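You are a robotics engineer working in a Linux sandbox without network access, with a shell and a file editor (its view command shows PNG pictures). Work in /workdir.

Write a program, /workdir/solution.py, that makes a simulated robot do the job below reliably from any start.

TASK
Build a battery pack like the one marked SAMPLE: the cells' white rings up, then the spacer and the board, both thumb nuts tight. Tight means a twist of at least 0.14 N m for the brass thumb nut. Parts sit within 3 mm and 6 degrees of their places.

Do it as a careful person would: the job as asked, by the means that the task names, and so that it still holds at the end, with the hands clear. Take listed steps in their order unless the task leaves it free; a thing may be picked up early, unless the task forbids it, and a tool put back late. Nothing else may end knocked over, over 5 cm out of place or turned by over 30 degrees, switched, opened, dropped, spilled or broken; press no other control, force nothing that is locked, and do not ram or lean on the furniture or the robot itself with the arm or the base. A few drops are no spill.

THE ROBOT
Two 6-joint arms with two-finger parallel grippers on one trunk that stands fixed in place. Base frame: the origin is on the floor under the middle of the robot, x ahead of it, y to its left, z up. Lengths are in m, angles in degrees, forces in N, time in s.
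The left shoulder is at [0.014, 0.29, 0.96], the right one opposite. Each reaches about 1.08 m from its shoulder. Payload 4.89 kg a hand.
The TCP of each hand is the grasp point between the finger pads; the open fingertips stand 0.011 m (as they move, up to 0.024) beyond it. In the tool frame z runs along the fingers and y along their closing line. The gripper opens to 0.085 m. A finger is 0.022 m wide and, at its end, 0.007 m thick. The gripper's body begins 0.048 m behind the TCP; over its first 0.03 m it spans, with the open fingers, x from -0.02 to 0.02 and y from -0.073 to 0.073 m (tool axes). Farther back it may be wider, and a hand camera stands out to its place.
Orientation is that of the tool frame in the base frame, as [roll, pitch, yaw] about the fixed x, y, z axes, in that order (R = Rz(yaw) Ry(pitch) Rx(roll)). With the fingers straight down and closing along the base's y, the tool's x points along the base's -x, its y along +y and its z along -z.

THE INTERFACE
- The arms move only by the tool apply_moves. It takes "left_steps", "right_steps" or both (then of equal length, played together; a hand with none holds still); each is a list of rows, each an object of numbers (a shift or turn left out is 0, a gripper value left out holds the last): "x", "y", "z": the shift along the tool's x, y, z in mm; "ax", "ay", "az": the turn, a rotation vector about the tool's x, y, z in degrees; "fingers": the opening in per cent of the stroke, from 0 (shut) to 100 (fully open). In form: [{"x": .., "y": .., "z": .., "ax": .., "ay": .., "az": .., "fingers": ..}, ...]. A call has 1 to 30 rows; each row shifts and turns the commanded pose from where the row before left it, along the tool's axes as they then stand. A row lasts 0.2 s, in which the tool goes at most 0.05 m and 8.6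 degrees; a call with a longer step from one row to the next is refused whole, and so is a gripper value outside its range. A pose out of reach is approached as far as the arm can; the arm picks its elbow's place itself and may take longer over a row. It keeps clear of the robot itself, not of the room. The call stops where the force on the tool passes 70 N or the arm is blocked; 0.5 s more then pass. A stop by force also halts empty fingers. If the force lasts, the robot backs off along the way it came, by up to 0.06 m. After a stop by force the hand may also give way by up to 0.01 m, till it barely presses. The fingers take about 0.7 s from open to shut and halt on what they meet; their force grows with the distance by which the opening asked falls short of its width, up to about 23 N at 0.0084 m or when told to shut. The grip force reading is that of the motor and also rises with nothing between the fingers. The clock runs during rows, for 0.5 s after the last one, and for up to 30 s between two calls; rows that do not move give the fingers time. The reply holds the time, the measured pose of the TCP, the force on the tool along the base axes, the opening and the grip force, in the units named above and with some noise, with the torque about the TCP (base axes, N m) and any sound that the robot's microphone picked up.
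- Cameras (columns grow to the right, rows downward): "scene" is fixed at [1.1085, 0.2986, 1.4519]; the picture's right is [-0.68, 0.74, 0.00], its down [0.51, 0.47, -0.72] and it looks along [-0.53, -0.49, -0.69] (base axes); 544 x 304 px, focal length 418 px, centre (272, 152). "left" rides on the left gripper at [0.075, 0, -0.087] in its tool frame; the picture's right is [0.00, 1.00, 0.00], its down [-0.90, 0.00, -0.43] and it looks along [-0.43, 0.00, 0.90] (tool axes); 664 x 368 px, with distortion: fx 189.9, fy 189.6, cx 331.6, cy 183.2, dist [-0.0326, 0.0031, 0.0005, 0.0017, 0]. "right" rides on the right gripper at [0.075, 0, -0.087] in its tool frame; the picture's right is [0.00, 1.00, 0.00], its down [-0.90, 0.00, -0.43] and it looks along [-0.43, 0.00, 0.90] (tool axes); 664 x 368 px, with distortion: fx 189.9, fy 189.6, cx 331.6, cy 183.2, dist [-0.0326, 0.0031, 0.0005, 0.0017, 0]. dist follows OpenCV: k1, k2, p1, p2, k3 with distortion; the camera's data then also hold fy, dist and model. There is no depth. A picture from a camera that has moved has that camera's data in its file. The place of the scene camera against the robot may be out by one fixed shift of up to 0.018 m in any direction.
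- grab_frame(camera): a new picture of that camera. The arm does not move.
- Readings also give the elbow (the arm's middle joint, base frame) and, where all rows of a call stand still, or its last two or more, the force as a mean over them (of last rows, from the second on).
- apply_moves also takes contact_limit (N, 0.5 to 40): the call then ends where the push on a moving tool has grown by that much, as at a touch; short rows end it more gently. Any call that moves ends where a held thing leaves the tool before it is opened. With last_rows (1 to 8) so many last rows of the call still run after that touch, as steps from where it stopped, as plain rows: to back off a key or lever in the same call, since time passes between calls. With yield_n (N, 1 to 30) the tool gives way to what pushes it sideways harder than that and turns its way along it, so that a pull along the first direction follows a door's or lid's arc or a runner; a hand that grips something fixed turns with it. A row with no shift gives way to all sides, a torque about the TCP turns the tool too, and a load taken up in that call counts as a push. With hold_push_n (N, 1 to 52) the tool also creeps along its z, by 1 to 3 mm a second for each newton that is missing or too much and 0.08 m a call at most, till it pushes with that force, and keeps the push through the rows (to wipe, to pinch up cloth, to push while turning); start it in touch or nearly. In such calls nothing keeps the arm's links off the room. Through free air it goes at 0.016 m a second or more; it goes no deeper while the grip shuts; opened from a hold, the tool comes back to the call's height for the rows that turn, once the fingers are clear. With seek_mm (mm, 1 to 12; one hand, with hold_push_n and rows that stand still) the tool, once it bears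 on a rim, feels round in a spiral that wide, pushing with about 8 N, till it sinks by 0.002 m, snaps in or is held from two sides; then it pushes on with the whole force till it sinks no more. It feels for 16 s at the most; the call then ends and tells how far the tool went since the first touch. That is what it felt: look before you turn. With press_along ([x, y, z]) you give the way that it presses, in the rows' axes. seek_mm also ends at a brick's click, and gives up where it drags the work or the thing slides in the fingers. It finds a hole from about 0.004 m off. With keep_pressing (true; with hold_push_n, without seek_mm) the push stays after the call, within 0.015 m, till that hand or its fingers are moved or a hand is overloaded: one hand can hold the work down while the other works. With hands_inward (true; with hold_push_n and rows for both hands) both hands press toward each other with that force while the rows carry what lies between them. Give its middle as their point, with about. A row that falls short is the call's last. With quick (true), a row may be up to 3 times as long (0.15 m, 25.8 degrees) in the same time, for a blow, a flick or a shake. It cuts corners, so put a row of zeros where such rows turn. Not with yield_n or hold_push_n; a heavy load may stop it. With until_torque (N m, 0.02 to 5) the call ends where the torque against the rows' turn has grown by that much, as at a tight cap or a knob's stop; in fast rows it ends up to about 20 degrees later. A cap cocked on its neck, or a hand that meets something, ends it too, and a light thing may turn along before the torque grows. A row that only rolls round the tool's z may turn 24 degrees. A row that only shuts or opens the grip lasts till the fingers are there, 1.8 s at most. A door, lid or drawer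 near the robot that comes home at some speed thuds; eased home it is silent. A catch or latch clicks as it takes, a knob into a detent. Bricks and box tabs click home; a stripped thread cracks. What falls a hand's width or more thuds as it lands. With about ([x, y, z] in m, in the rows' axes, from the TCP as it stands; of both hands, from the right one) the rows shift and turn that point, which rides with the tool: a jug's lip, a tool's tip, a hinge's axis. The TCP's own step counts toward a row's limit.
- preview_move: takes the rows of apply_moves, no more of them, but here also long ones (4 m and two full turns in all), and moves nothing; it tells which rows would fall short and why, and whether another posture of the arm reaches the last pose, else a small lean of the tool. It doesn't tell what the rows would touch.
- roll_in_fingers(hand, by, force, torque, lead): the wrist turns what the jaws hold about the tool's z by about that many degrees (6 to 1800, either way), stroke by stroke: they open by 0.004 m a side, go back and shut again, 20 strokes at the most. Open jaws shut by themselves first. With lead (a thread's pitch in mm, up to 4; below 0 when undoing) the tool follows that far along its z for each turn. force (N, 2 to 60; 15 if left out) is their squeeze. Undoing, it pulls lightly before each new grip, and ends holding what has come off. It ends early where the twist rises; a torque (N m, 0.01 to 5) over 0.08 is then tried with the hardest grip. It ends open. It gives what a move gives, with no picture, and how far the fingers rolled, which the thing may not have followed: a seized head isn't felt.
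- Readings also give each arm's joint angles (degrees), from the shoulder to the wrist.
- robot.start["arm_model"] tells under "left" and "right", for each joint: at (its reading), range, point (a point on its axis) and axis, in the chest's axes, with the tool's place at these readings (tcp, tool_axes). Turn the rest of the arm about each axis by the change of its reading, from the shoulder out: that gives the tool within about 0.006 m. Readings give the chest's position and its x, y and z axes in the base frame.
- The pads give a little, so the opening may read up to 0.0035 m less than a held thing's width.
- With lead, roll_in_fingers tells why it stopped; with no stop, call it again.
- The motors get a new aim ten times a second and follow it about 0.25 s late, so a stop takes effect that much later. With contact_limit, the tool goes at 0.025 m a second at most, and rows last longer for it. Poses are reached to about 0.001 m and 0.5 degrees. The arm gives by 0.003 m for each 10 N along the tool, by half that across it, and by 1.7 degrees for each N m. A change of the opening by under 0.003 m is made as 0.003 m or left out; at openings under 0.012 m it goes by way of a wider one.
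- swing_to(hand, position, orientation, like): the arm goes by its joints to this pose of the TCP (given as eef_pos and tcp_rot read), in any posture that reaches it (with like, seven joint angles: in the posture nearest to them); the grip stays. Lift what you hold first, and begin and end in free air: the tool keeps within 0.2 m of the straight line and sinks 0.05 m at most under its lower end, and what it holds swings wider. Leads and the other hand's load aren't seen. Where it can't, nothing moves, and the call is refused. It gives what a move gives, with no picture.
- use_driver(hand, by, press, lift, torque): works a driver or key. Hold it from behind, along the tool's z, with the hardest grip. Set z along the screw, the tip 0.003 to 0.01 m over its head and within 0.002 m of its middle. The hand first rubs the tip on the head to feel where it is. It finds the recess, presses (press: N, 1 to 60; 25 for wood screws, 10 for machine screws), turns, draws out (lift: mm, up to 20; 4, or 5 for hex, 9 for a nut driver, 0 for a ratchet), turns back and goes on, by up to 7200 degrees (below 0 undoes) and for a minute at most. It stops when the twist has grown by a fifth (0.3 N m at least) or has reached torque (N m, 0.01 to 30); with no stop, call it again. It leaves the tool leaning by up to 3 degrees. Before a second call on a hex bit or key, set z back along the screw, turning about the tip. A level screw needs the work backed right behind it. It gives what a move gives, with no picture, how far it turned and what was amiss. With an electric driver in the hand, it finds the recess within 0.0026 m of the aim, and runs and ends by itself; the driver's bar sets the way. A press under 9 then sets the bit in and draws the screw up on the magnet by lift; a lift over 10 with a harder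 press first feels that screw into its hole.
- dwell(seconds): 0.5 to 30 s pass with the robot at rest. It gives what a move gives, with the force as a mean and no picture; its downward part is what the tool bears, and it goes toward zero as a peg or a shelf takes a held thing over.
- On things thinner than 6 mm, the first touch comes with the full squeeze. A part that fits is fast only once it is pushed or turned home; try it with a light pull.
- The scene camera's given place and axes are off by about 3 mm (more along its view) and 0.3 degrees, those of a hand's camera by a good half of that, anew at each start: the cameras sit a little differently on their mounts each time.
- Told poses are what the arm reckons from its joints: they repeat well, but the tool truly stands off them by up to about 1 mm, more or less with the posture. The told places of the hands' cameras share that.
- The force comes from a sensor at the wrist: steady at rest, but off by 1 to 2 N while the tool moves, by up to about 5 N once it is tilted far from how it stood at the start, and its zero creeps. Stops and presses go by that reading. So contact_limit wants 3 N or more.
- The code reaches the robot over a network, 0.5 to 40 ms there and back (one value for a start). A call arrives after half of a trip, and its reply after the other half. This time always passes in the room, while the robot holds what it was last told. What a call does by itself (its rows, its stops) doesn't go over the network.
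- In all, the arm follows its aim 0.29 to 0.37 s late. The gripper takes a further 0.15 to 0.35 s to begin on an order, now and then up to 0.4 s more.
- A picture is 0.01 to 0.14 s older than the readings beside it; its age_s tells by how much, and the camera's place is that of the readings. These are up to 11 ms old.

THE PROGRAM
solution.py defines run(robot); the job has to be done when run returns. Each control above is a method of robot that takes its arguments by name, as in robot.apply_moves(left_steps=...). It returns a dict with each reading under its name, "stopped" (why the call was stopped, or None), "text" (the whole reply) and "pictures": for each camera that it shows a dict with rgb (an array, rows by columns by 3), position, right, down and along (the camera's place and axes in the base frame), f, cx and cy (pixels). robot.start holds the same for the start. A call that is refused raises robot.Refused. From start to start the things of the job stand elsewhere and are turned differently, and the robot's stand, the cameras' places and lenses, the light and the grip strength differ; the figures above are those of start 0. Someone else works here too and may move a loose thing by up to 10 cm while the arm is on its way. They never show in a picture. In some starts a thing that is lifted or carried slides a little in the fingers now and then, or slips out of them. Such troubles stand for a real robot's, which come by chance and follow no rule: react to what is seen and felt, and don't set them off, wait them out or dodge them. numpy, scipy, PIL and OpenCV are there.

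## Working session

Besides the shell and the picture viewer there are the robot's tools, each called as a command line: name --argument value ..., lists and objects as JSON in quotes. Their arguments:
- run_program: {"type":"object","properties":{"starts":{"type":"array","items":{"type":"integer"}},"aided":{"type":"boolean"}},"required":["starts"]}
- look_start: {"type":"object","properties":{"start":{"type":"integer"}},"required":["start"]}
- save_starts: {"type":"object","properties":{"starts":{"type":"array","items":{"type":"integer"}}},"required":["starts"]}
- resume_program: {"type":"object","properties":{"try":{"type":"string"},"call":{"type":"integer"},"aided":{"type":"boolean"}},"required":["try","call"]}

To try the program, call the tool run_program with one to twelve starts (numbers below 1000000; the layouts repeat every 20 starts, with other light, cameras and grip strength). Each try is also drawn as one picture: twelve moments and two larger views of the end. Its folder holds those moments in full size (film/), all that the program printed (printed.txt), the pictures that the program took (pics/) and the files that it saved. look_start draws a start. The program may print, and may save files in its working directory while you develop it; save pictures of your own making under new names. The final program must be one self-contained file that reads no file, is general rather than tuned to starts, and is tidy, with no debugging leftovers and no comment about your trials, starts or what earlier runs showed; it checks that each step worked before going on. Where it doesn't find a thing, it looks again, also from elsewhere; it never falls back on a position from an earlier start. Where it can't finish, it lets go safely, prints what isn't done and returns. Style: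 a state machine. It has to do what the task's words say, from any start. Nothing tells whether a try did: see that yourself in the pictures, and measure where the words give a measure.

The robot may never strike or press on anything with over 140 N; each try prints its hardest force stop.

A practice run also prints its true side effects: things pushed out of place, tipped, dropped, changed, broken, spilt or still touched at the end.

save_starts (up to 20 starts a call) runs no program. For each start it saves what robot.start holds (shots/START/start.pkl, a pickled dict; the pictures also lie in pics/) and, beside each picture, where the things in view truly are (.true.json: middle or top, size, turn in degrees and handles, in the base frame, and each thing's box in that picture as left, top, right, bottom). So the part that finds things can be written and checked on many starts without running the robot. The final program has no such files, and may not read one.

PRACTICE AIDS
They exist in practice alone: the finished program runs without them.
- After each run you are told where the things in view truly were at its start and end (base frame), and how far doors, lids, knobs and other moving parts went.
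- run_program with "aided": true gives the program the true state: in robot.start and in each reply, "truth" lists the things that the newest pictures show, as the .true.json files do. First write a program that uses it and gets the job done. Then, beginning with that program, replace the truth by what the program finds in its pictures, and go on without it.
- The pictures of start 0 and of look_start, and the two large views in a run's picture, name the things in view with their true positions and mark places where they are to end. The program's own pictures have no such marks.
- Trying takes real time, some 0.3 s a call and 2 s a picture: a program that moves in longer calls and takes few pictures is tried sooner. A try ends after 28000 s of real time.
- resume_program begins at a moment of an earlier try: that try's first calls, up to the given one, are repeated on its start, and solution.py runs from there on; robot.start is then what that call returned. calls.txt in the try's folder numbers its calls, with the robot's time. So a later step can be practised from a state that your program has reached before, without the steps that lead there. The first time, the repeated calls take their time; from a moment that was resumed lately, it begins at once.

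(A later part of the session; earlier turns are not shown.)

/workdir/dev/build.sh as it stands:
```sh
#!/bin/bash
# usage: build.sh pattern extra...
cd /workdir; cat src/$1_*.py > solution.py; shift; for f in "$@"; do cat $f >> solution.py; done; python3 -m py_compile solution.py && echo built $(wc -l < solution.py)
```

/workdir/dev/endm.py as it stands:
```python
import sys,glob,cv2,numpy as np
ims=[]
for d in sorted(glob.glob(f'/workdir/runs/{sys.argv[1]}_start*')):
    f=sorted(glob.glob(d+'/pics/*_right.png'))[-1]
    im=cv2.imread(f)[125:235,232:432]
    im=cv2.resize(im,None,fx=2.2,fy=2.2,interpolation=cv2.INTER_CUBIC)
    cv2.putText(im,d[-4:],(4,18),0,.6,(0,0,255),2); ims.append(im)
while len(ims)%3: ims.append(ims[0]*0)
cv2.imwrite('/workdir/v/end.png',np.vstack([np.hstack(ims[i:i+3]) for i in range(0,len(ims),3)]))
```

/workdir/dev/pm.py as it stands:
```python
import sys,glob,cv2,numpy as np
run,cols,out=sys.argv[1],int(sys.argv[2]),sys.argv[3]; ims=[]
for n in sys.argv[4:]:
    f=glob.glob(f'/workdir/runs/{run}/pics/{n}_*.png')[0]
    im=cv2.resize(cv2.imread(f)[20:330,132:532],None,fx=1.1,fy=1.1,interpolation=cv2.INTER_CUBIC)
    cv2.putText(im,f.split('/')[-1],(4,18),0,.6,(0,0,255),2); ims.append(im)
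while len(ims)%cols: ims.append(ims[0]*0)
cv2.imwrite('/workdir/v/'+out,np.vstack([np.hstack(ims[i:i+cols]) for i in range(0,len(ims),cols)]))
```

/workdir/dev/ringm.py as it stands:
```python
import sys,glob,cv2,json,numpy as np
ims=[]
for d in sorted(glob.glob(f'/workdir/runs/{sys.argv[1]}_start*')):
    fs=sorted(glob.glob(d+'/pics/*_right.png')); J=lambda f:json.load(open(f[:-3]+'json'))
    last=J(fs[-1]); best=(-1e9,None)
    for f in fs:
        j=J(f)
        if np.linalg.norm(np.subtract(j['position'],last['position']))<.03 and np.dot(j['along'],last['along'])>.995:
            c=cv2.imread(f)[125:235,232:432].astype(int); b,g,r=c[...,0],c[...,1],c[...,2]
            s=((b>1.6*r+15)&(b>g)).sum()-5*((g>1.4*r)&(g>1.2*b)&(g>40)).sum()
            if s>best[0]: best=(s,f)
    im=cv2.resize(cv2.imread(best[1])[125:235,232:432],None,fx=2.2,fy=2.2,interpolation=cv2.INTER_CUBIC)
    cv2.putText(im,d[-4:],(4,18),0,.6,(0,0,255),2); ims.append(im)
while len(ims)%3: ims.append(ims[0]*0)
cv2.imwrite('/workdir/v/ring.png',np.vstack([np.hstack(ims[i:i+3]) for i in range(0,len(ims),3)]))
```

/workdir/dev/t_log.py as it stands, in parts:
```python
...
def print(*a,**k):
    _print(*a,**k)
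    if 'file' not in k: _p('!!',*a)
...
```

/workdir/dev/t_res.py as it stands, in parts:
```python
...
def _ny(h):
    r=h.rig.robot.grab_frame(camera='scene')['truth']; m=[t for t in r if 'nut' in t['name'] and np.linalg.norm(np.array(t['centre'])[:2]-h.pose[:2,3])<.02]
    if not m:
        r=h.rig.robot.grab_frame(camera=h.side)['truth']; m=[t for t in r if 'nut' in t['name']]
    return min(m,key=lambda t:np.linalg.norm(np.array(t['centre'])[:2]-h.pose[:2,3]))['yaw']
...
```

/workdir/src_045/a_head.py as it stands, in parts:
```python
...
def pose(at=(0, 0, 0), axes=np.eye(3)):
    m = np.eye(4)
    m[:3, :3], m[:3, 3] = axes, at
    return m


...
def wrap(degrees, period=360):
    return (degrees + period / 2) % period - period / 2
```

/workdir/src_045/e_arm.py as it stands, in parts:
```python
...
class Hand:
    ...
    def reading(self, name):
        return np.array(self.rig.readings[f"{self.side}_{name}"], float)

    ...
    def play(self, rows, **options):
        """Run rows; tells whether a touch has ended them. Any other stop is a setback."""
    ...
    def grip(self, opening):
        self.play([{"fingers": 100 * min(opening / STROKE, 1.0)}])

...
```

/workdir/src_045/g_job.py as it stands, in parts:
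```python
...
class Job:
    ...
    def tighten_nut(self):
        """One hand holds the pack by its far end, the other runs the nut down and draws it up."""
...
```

```bash
cd /workdir && python3 dev/ringm.py 045 && python3 dev/endm.py 045 && python3 - <<'E'
for s,a in ((6006,430),):
    L=[l.split() for l in open(f'runs/045_start{s}/calls.txt')]
    L=[l for l in L if l and l[0].isdigit()]
    print(s,' '.join(f"{b[0]}:{float(b[1])-float(x[1]):.1f}{'G' if 'grab' in b[3] else 'R' if 'roll' in b[3] else ''}{' '.join(b[4:])}" for x,b in zip(L,L[1:]) if int(b[0])>a))
E
ls runs/045_start6006/pics | grep png | tail -40 | tr '\n' ' '
```

```text
6006 431:0.9 432:0.9 433:0.9 434:0.8 435:0.9 436:64.3R 437:4.3 438:0.9 439:29.8R 440:1.0 441:2.5 442:1.1 443:0.9 444:1.3 445:1.0 446:1.1 447:1.5 448:1.1 449:2.9 450:4.1 451:1.1 452:0.0G 453:2.4 454:2.3 455:1.1 456:0.0G 457:3.5 458:3.1 459:1.1 460:0.0G 461:4.8 462:3.7 463:1.4 464:2.8 465:1.0 466:0.1G 467:1.1 468:0.9 469:1.5 470:2.9 471:2.4 472:1.1 473:1.3 474:1.1 475:1.1 476:1.0 477:1.1 478:1.1 479:1.1 480:1.0 481:1.1 482:1.1 483:1.1 484:1.0 485:1.1 486:1.3 487:0.9 488:0.9 489:0.8 490:0.9 491:0.9 492:0.9 493:2.5 494:1.0 495:1.3 496:1.1 497:1.1 498:1.1 499:1.0 500:1.1 501:1.1 502:1.1 503:1.0 504:1.4 505:1.1 506:1.1 507:0.9 508:1.3 509:1.0 510:2.8 511:4.1 512:1.1 513:0.0G 514:2.3 515:2.3 516:1.1 517:0.1G 518:3.5 519:3.1 520:1.1 521:0.0G 522:4.8 523:3.9 524:1.9 525:2.7 526:1.1 527:0.0G 528:1.2 529:1.2 530:2.7 531:2.5 532:1.1 533:1.5 534:1.0 535:1.1 536:1.2 537:1.1 538:1.0 539:1.1 540:1.1 541:1.1 542:1.1 543:1.0 544:1.1 545:1.2 546:1.1 547:1.0 548:1.1 549:1.1 550:1.1 551:1.0 552:1.1 553:1.3 554:1.5 555:0.9 556:0.8 557:0.9 558:0.9 559:0.9 560:2.5 561:1.0 562:1.3 563:1.1 564:1.1 565:1.0 566:1.1 567:1.1 568:1.1 569:1.0 570:1.1 571:1.1 572:1.1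 573:1.1 574:1.0 575:1.3 576:0.9 577:0.9 578:0.8 579:0.9 580:0.9 581:0.9 582:2.5 583:1.1 584:1.4 585:1.1 586:1.1 587:1.1 588:1.0 589:1.1 590:1.1 591:1.2 592:1.0 593:1.1 594:1.1 595:1.2 596:1.0 597:1.1 598:1.3 599:0.9 600:0.9 601:0.8 602:0.9 603:1.1 604:2.7 605:1.3 606:1.3 607:4.3 608:1.1 609:0.0G 610:3.5 611:3.2 612:1.1 613:0.0G 614:4.9 615:3.7 616:2.1 617:3.8 618:2.0 619:0.0G 620:1.1 621:0.9 622:1.5 623:2.9 624:63.7R 625:4.9 626:0.9 627:0.9 628:0.9 629:0.9 630:0.8 631:64.6R 632:4.9 633:0.9 634:68.5R 635:4.7 636:0.8 637:0.9 638:0.9 639:0.9 640:0.9 641:42.6R 642:3.9 643:0.9 644:0.8 645:0.9 646:0.9 647:0.9 648:2.4 649:1.1 650:1.5 651:1.1 652:1.0 653:1.1 654:1.1 655:1.1 656:1.0 657:1.1 658:1.1 659:1.1 660:1.0 661:1.1 662:1.1 663:1.1 664:1.4 665:0.9 666:0.9 667:0.9 668:1.1 669:2.9 670:1.5 671:1.2 672:4.6 673:1.1 674:0.0G 675:3.5 676:3.1 677:1.1 678:0.0G 679:4.7 680:3.9 681:2.1 682:2.8 683:1.0 684:0.1G 685:1.1 686:0.9 687:0.8 688:1.3 689:2.9 690:2.5 691:1.1 692:1.5 693:1.0 694:1.1 695:1.1 696:1.1 697:1.0 698:1.1 699:1.1 700:1.1 701:1.0 702:1.1 703:1.1 704:1.3 705:1.0 706:0.9 707:0.9 708:0.9 709:0.9 710:0.8 711:2.5 712:1.1 713:1.3 714:1.0 715:1.1 716:1.1 717:1.1 718:1.0 719:1.1 720:1.1 721:1.1 722:1.0 723:1.1 724:1.1 725:1.1 726:1.2 727:0.9 728:0.9 729:0.9 730:0.8 731:1.1 732:2.7 733:1.3 734:1.3 735:4.3 736:1.1 737:0.0G 738:3.5 739:3.2 740:1.0 741:0.1G 742:4.9 743:3.9 744:1.4 745:3.0 746:1.0 747:0.1G 748:1.1 749:0.9 750:0.9 751:0.8 752:0.9 753:0.9 754:1.3 755:2.8 756:2.5 757:1.1 758:1.5 759:1.1 760:1.1 761:1.1 762:1.1 763:1.1 764:1.0 765:1.1 766:1.1 767:1.1 768:1.1 769:1.0 770:1.1 771:1.1 772:1.5 773:0.8 774:2.5 775:1.1 776:1.5 777:1.1 778:1.0 779:1.1 780:1.1 781:1.1 782:1.0 783:1.1 784:1.1 785:1.1 786:1.1 787:1.1 788:1.1 789:1.1 790:1.1 791:1.0 792:1.3 793:1.1 794:0.8 795:0.9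 796:0.9 797:0.9 798:0.9 799:1.0 800:3.0 801:1.2 802:1.3 803:4.6 804:1.0 805:0.1G 806:1.2 807:1.1 808:0.0G 809:3.6
349_right.png 363_right.png 366_right.png 369_right.png 383_right.png 386_right.png 389_right.png 392_right.png 406_right.png 409_right.png 412_right.png 425_right.png 429_left.png 433_left.png 436_left.png 446_left.png 449_left.png 452_left.png 462_left.png 465_left.png 471_right.png 501_left.png 505_right.png 509_left.png 515_right.png 564_left.png 568_right.png 572_left.png 578_right.png 662_left.png 666_right.png 672_left.png 731_right.png 735_left.png 741_right.png 795_left.png 799_right.png 805_left.png 864_right.png 867_right.png 
```

View /workdir/v/ring.png

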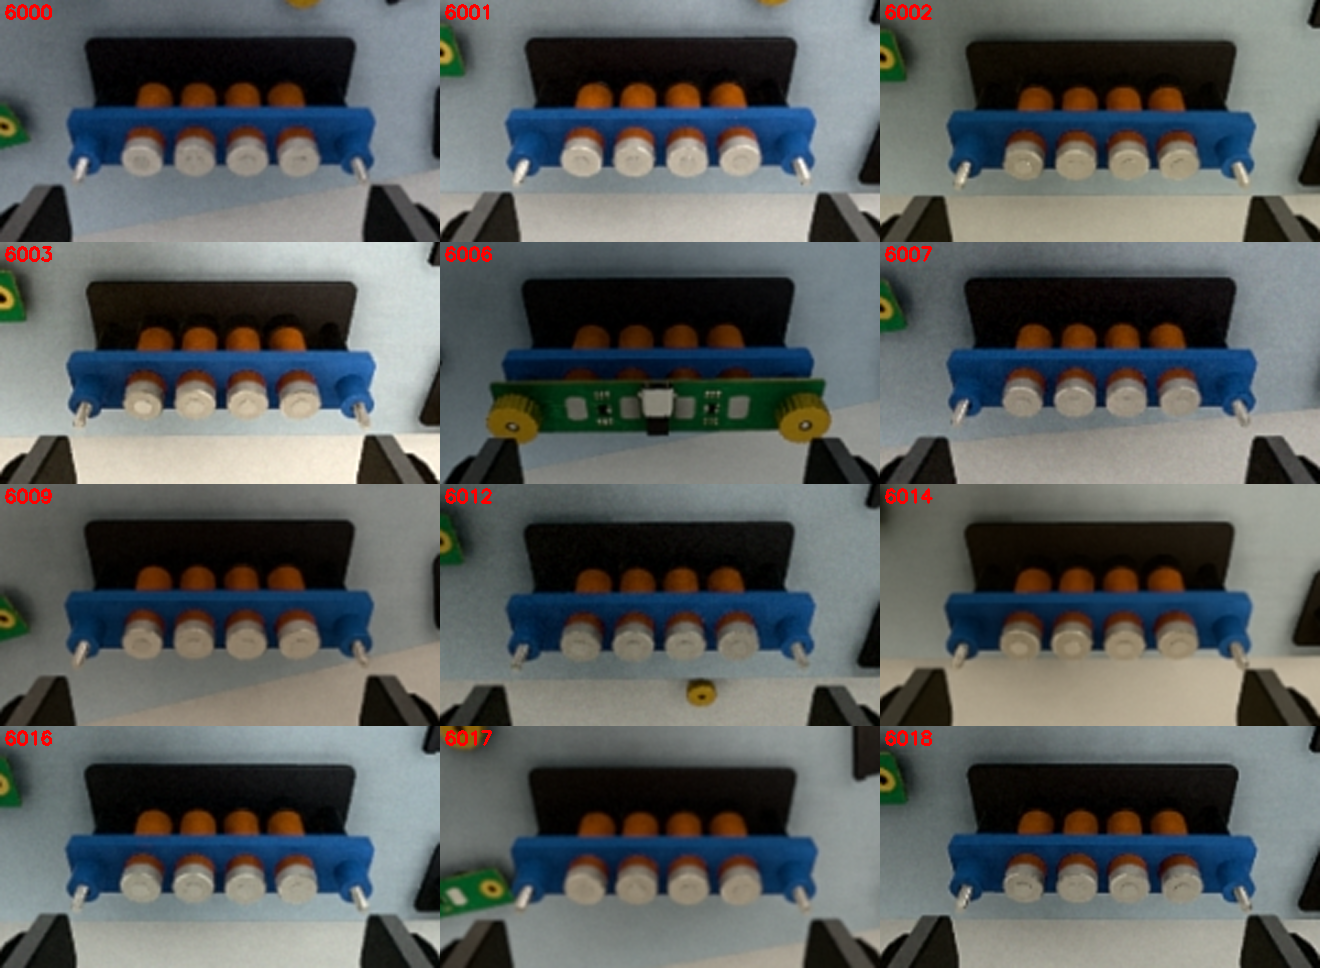

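View /workdir/v/end.png

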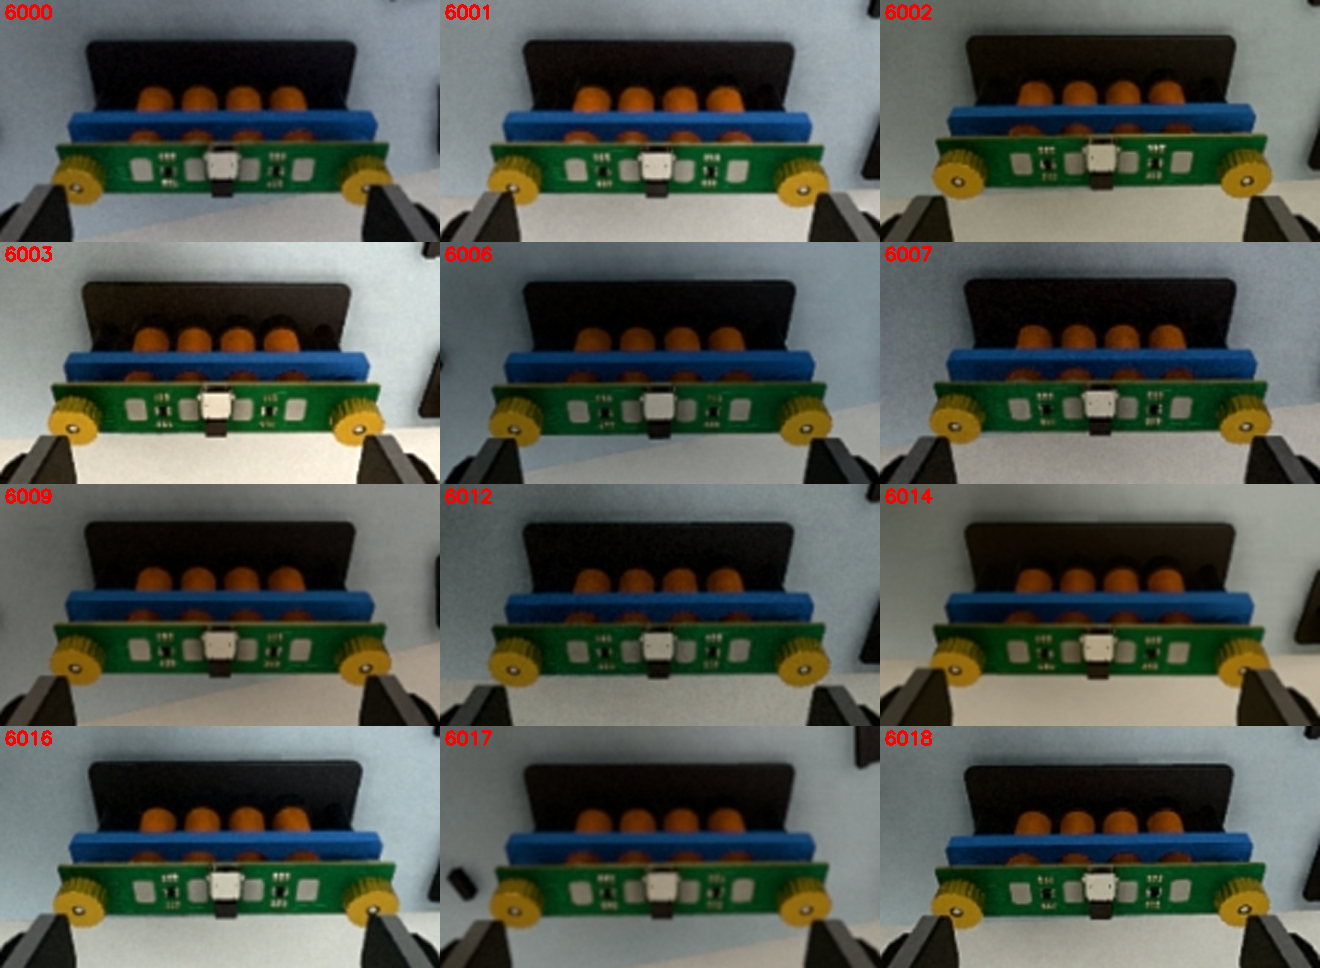

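View /workdir/runs/045_start6006/film.png

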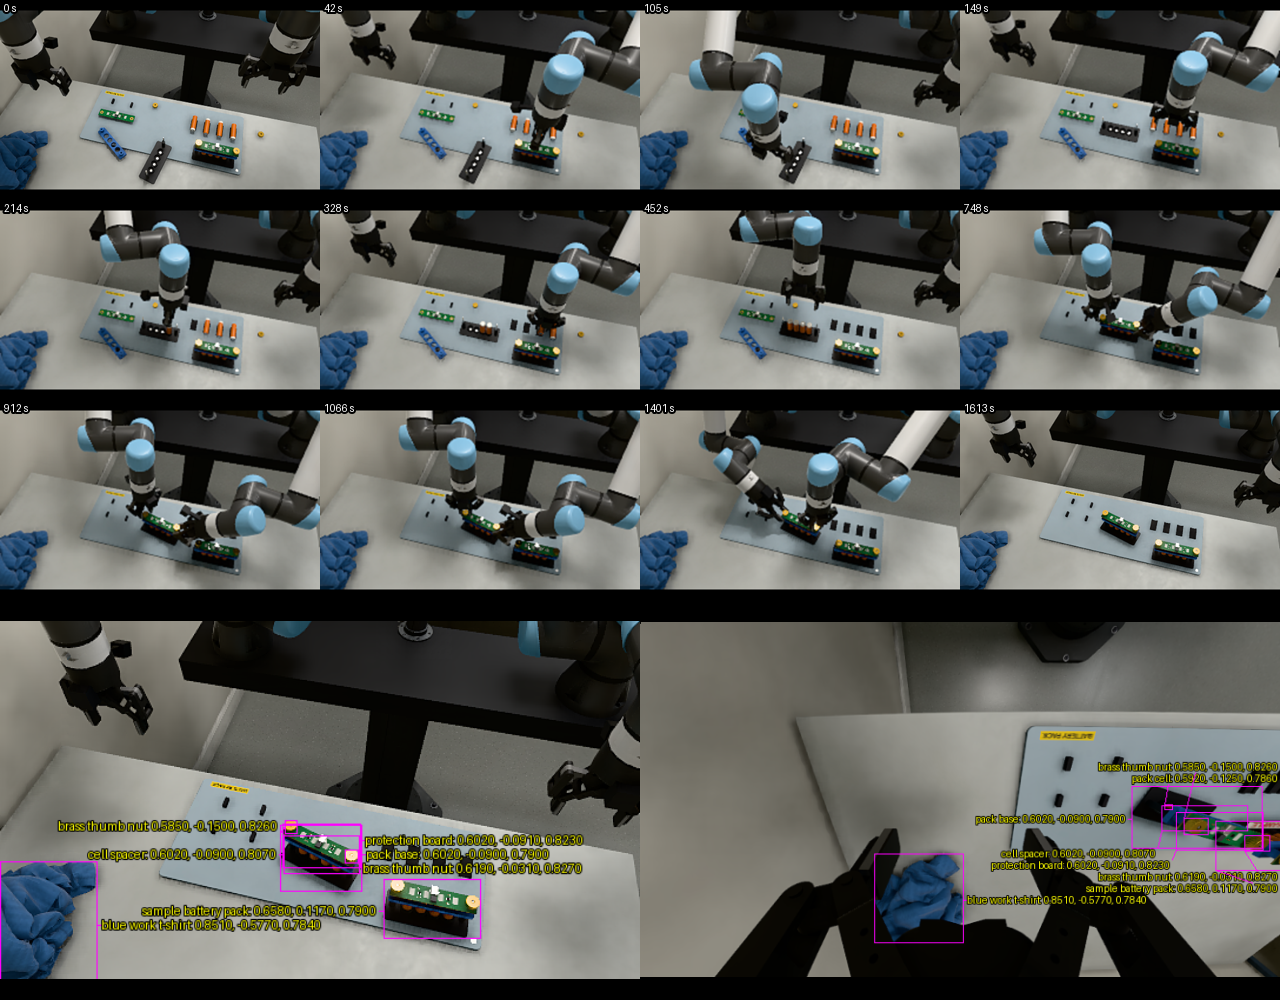

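```bash
cd /workdir && python3 dev/pm.py 045_start6006 4 a.png 363 465 471 501 505 509 515 564 568 572 578 662 && ls runs/045_start6006/film && python3 - <<'E'
import cv2,glob,numpy as np
fs=sorted(glob.glob('/workdir/runs/045_start6006/film/*'))
ims=[cv2.imread(f) for f in fs]; print([i.shape for i in ims if i is not None])
sel=[i for i in ims if i is not None][7:11]
h,w=sel[0].shape[:2]
sel=[cv2.resize(i[int(h*.25):,int(w*.2):int(w*.9)],(760,456),interpolation=cv2.INTER_CUBIC) for i in sel]
cv2.imwrite('/workdir/v/b.png',np.vstack([np.hstack(sel[:2]),np.hstack(sel[2:])]))
E
sed -n '415,445p;500,508p' runs/045_start6006/calls.txt | tr '\n' ';'
```

```text
00_0s.png
01_42s.png
02_105s.png
03_149s.png
04_214s.png
05_328s.png
06_452s.png
07_748s.png
08_912s.png
09_1066s.png
10_1401s.png
11_1613s.png
[(400, 640, 3), (400, 640, 3), (400, 640, 3), (400, 640, 3), (400, 640, 3), (400, 640, 3), (400, 640, 3), (400, 640, 3), (400, 640, 3), (400, 640, 3), (400, 640, 3), (400, 640, 3)]
415 661.9 s apply_moves;416 661.9 s grab_frame;417 663.3 s apply_moves;418 664.4 s apply_moves;419 664.5 s grab_frame;420 669.0 s apply_moves;421 672.9 s apply_moves;422 675.0 s apply_moves;423 677.8 s apply_moves;424 678.8 s apply_moves;425 678.9 s grab_frame;426 680.0 s apply_moves;427 681.5 s apply_moves;428 684.2 s apply_moves;429 748.2 s roll_in_fingers;430 752.5 s apply_moves;431 753.4 s apply_moves;432 754.3 s apply_moves;433 755.2 s apply_moves;434 756.0 s apply_moves;435 756.9 s apply_moves;436 821.2 s roll_in_fingers;437 825.5 s apply_moves;438 826.4 s apply_moves;439 856.2 s roll_in_fingers;440 857.2 s apply_moves;441 859.7 s apply_moves;442 860.8 s apply_moves;443 861.7 s apply_moves;444 863.0 s apply_moves;445 864.0 s apply_moves;500 944.0 s apply_moves;501 945.1 s apply_moves;502 946.2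 s apply_moves;503 947.2 s apply_moves;504 948.6 s apply_moves;505 949.7 s apply_moves;506 950.8 s apply_moves;507 951.7 s apply_moves;508 953.0 s apply_moves;
```

View /workdir/v/a.png

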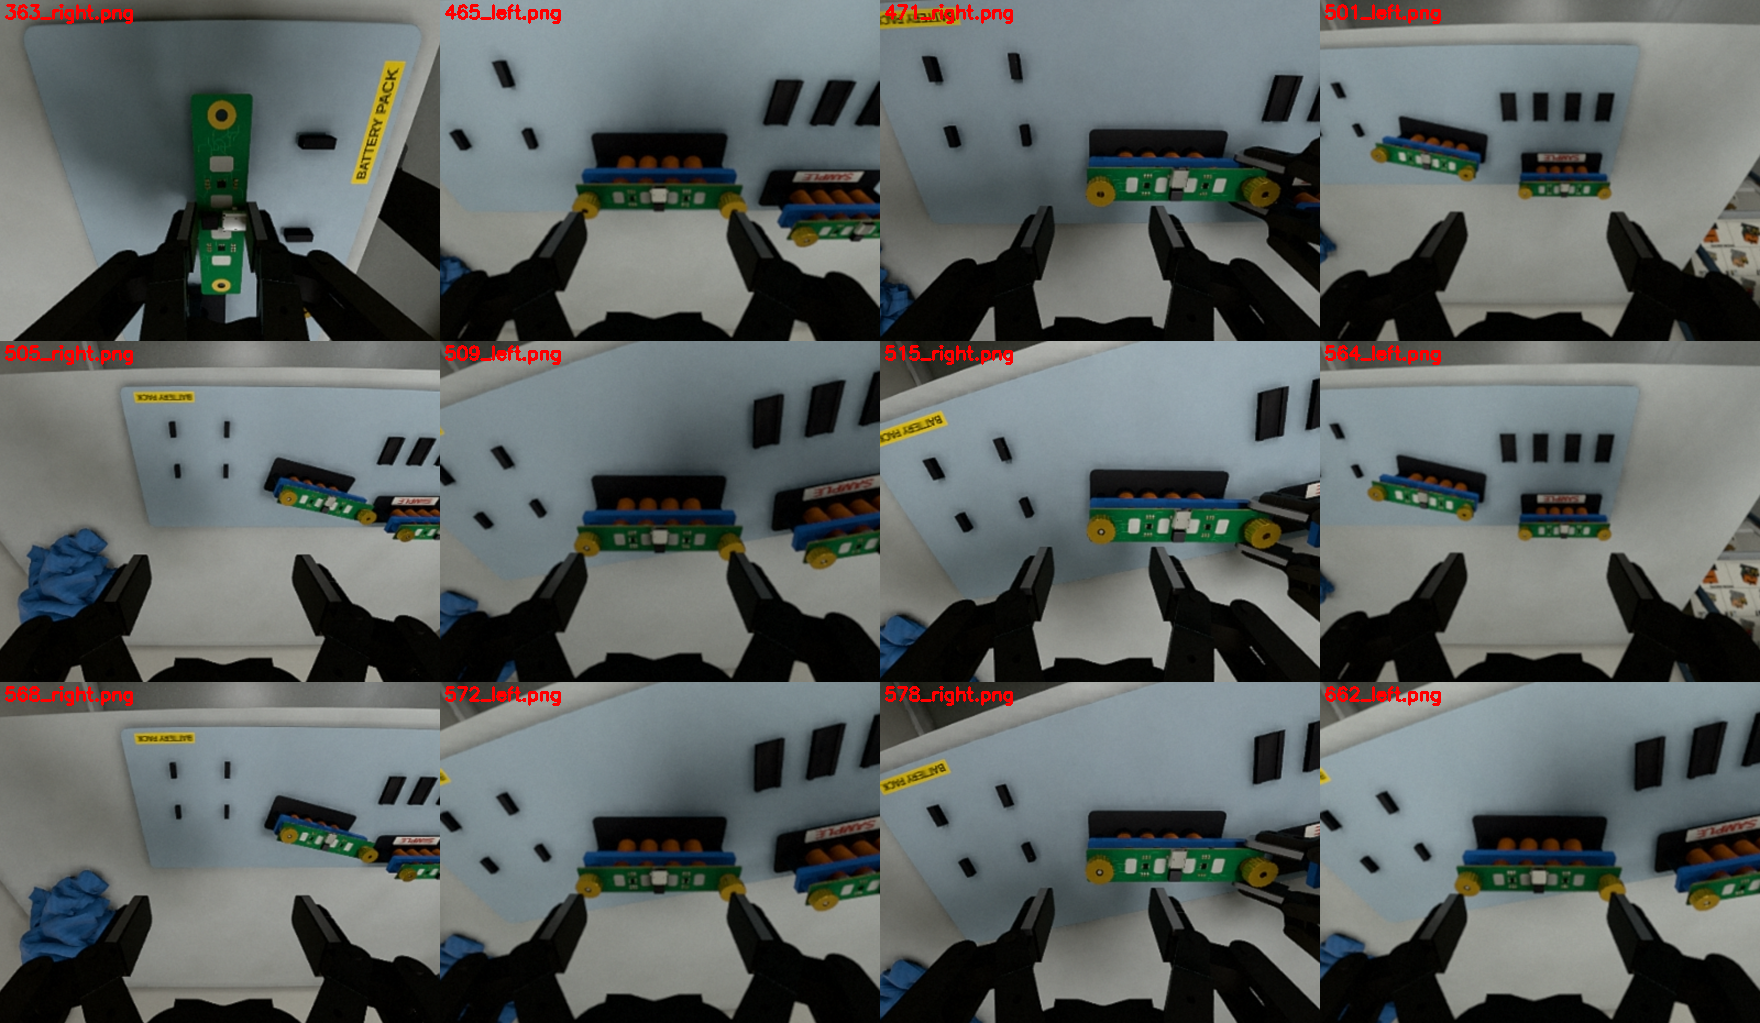

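View /workdir/v/b.png

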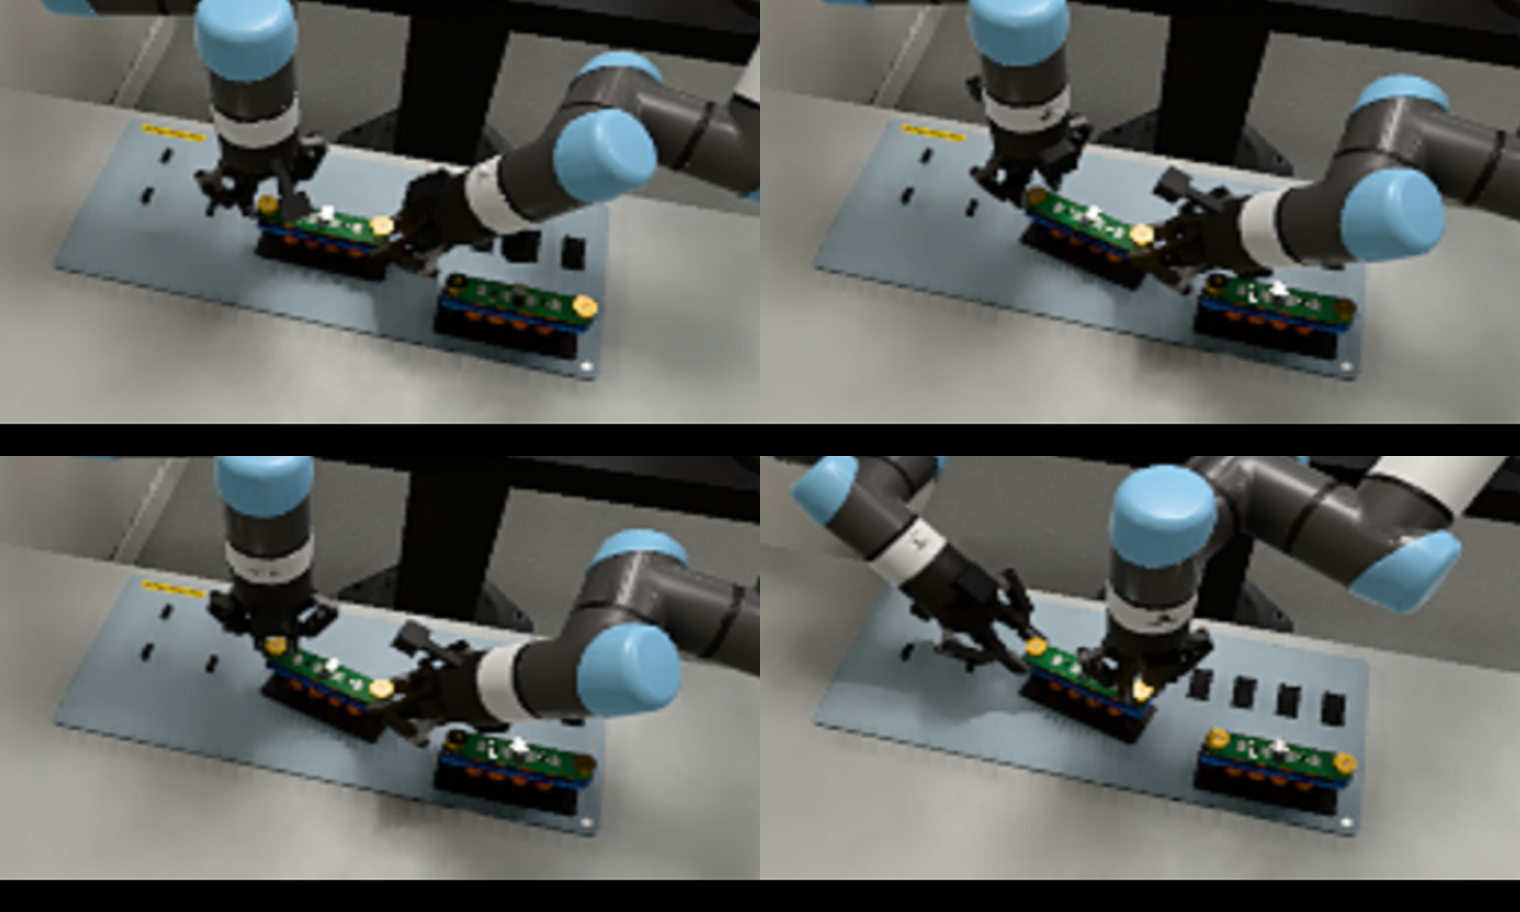

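save_starts --starts '[6006]'

```text
shots/6006: start.pkl, pics/000_scene.true.json, pics/000_right.true.json, pics/000_left.true.json
```

```bash
cd /workdir && sed -i 's/^_STARTS=.*/_STARTS=[6006]/' dev/t_res.py && cat > dev/x_e.py <<'E'
def _experiment(j):
    def probe(h,seat):
        h.play([{}]*3); z=h.reading('wrist_torque'); y=_ny(h); h.grip(0); out=[]
        for i in range(8):
            h.play([{'az':2}]*2); t=(z-h.reading('wrist_torque'))@h.pose[:3,2]
            out.append(f"{t:.2f}[{wrap(y-_ny(h)):.0f}]")
            if t>.24: break
        print(h.side,'opening',h.opening,'twist[nut turned]:',*out); h.grip(.0332); return .3
    j.draw_up=probe; j.tighten_nut(); j.tighten_nut()
E
dev/build.sh '[a-g]' dev/t_res.py dev/x_e.py; ls runs/045_start6006/pics | grep png | tail -50 | head -11 | tr '\n' ' '; tail -1 runs/045_start6006/calls.txt
```

```text
built 1911
292_right.png 296_right.png 307_right.png 310_right.png 313_right.png 322_right.png 326_right.png 329_right.png 343_right.png 346_right.png 349_right.png 809 1612.7 s apply_moves
```

resume_program --try "045_start6006" --call 809 --aided true

```text
start 6006: the program ran to its end; ended at 1704 s after 88 calls; force stops 1, the hardest at 79 N; side effects: none; picture: runs/047_start6006/film.png
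truly, at the start (base frame, m): pack base middle [0.726, -0.077, 0.787], turned 167.0 degrees; pack cell middle [0.548, 0.18, 0.761], turned 89.0 degrees; pack cell middle [0.548, 0.13, 0.761], turned 89.0 degrees; pack cell middle [0.548, 0.08, 0.761], turned 89.0 degrees; pack cell middle [0.547, 0.03, 0.761], turned 89.0 degrees; cell spacer middle [0.692, -0.252, 0.759], turned 54.0 degrees; protection board middle [0.579, -0.272, 0.762], turned -91.0 degrees; brass thumb nut middle [0.527, 0.285, 0.746], turned 58.0 degrees; brass thumb nut middle [0.495, -0.136, 0.754], turned -12.0 degrees; sample battery pack middle [0.658, 0.118, 0.79], turned -91.0 degrees; blue work t-shirt middle [0.851, -0.577, 0.784], its own corners (two of the hem, then the upper outer ends) [[0.842, -0.483, 0.743], [0.87, -0.588, 0.742], [0.721, -0.496, 0.752], [0.91, -0.508, 0.741]], the middle of its top edge [0.818, -0.687, 0.745], 12% lying open; pack work board middle [0.581, -0.082, 0.749], turned -91.0 degrees
truly, at the end (base frame, m): pack base middle [0.603, -0.09, 0.79], turned 73.0 degrees; pack cell middle [0.593, -0.125, 0.786], turned -92.0 degrees; pack cell middle [0.599, -0.102, 0.786], turned -112.0 degrees; pack cell middle [0.606, -0.078, 0.786], turned -117.0 degrees; pack cell middle [0.613, -0.055, 0.786], turned -103.0 degrees; cell spacer middle [0.603, -0.09, 0.807], turned 74.0 degrees; protection board middle [0.603, -0.091, 0.823], turned -106.0 degrees; brass thumb nut middle [0.62, -0.031, 0.826], turned 25.0 degrees; brass thumb nut middle [0.585, -0.15, 0.826], turned -152.0 degrees; pack work board middle [0.581, -0.082, 0.749], turned -91.0 degrees; sample battery pack middle [0.658, 0.117, 0.79], turned -91.0 degrees
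right opening 0.0211 twist[nut turned]: 0.04[0] 0.09[0] 0.16[1] 0.13[4] 0.16[8] 0.14[12] 0.17[16] 0.18[19]
left opening 0.0208 twist[nut turned]: 0.11[1] 0.09[1] 0.07[1] 0.02[1] 0.11[2] 0.11[5] 0.17[9] 0.15[13]
```

```bash
cd /workdir && cp final_045.py solution.py && cmp solution.py runs/045_start6006/solution.py && echo restored && python3 dev/pm.py 045_start6006 3 a.png $(ls runs/045_start6006/pics | grep png | tail -44 | head -3 | cut -d_ -f1)
```

```text
restored
```

View /workdir/v/a.png

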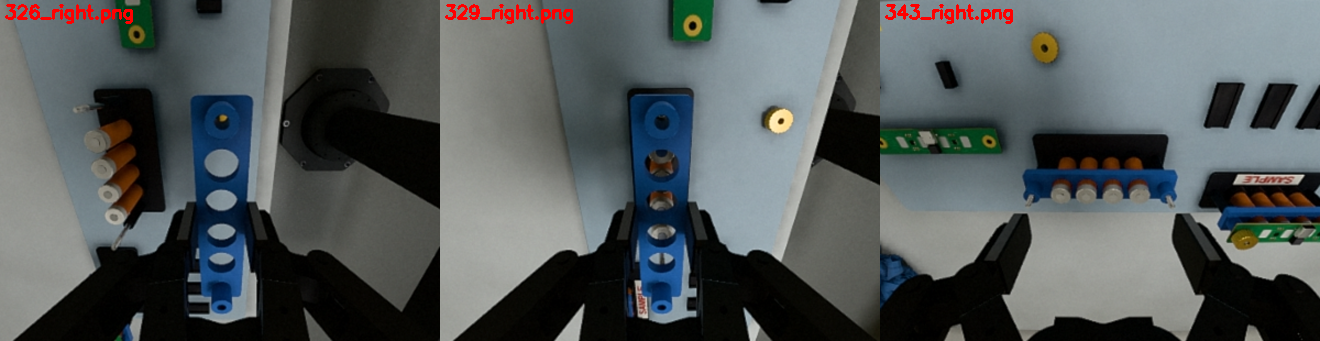

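```bash
cd /workdir; cmp solution.py final_045.py && echo same; wc -l src/*.py; grep -n "DRAWN\|AMPLE\|LEEWAY\|MOST_SLIPS\|TIGHT" src/*.py
```

```text
same
   98 src/a_head.py
  170 src/b_shapes.py
  313 src/c_parts.py
  237 src/d_vision.py
  267 src/e_arm.py
  188 src/f_room.py
  599 src/g_job.py
 1872 total
src/c_parts.py:272:BASE, SPACER, BOARD, SAMPLE, CELL, NUT = Base(), Spacer(), Board(), Sample(), Cell(), Nut()
src/f_room.py:67:        return self.heights(Thing(PACK if part is SAMPLE else part, where).skin, 2 * MM).min()
src/g_job.py:3:# Twists (N m): a nut is run down to RUN_DOWN and drawn up to DRAWN, or as far as the pads can get it.
src/g_job.py:4:# Each degree that it turns eases the other nut by EASING, which is drawn up again if it falls below AMPLE.
src/g_job.py:5:# LEEWAY is what a reading may be off by.
src/g_job.py:6:TIGHT, AMPLE, DRAWN, RUN_DOWN = 0.14, 0.2, 0.26, 0.3
src/g_job.py:7:EASING, LEEWAY = 0.0006, 0.02
src/g_job.py:11:MOST_SLIPS, MOST_SETBACKS, MOST_STEPS = 5, 20, 200
src/g_job.py:37:        slack = (seat for seat in NUT_SEATS if self.twists.get(seat, 0) < self.twists_wanted.get(seat, AMPLE))
src/g_job.py:87:        for found in room.search(SAMPLE, views, table, TABLE_HALF, [])[::-1]:
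src/g_job.py:281:        for _ in range(8 + MOST_SLIPS):
src/g_job.py:282:            twists, ended = hand.wring(DRAWN)
src/g_job.py:288:            if ended and (borne >= AMPLE + LEEWAY or slips >= MOST_SLIPS):
src/g_job.py:342:            part, thing = (BOARD, boards[0]) if boards else (SAMPLE, room.sample)
src/g_job.py:549:        self.twists[seat], self.twists_wanted[seat] = borne, min(AMPLE, borne - LEEWAY)
src/g_job.py:554:        if min(twists) < TIGHT + LEEWAY or np.abs(self.gauge(self.right, *SEATS[len(CUPS) + 1:])).max() > 2.5 * MM:
src/g_job.py:582:        slack = sum(self.twists.get(seat, 0) < TIGHT for seat in NUT_SEATS)
```

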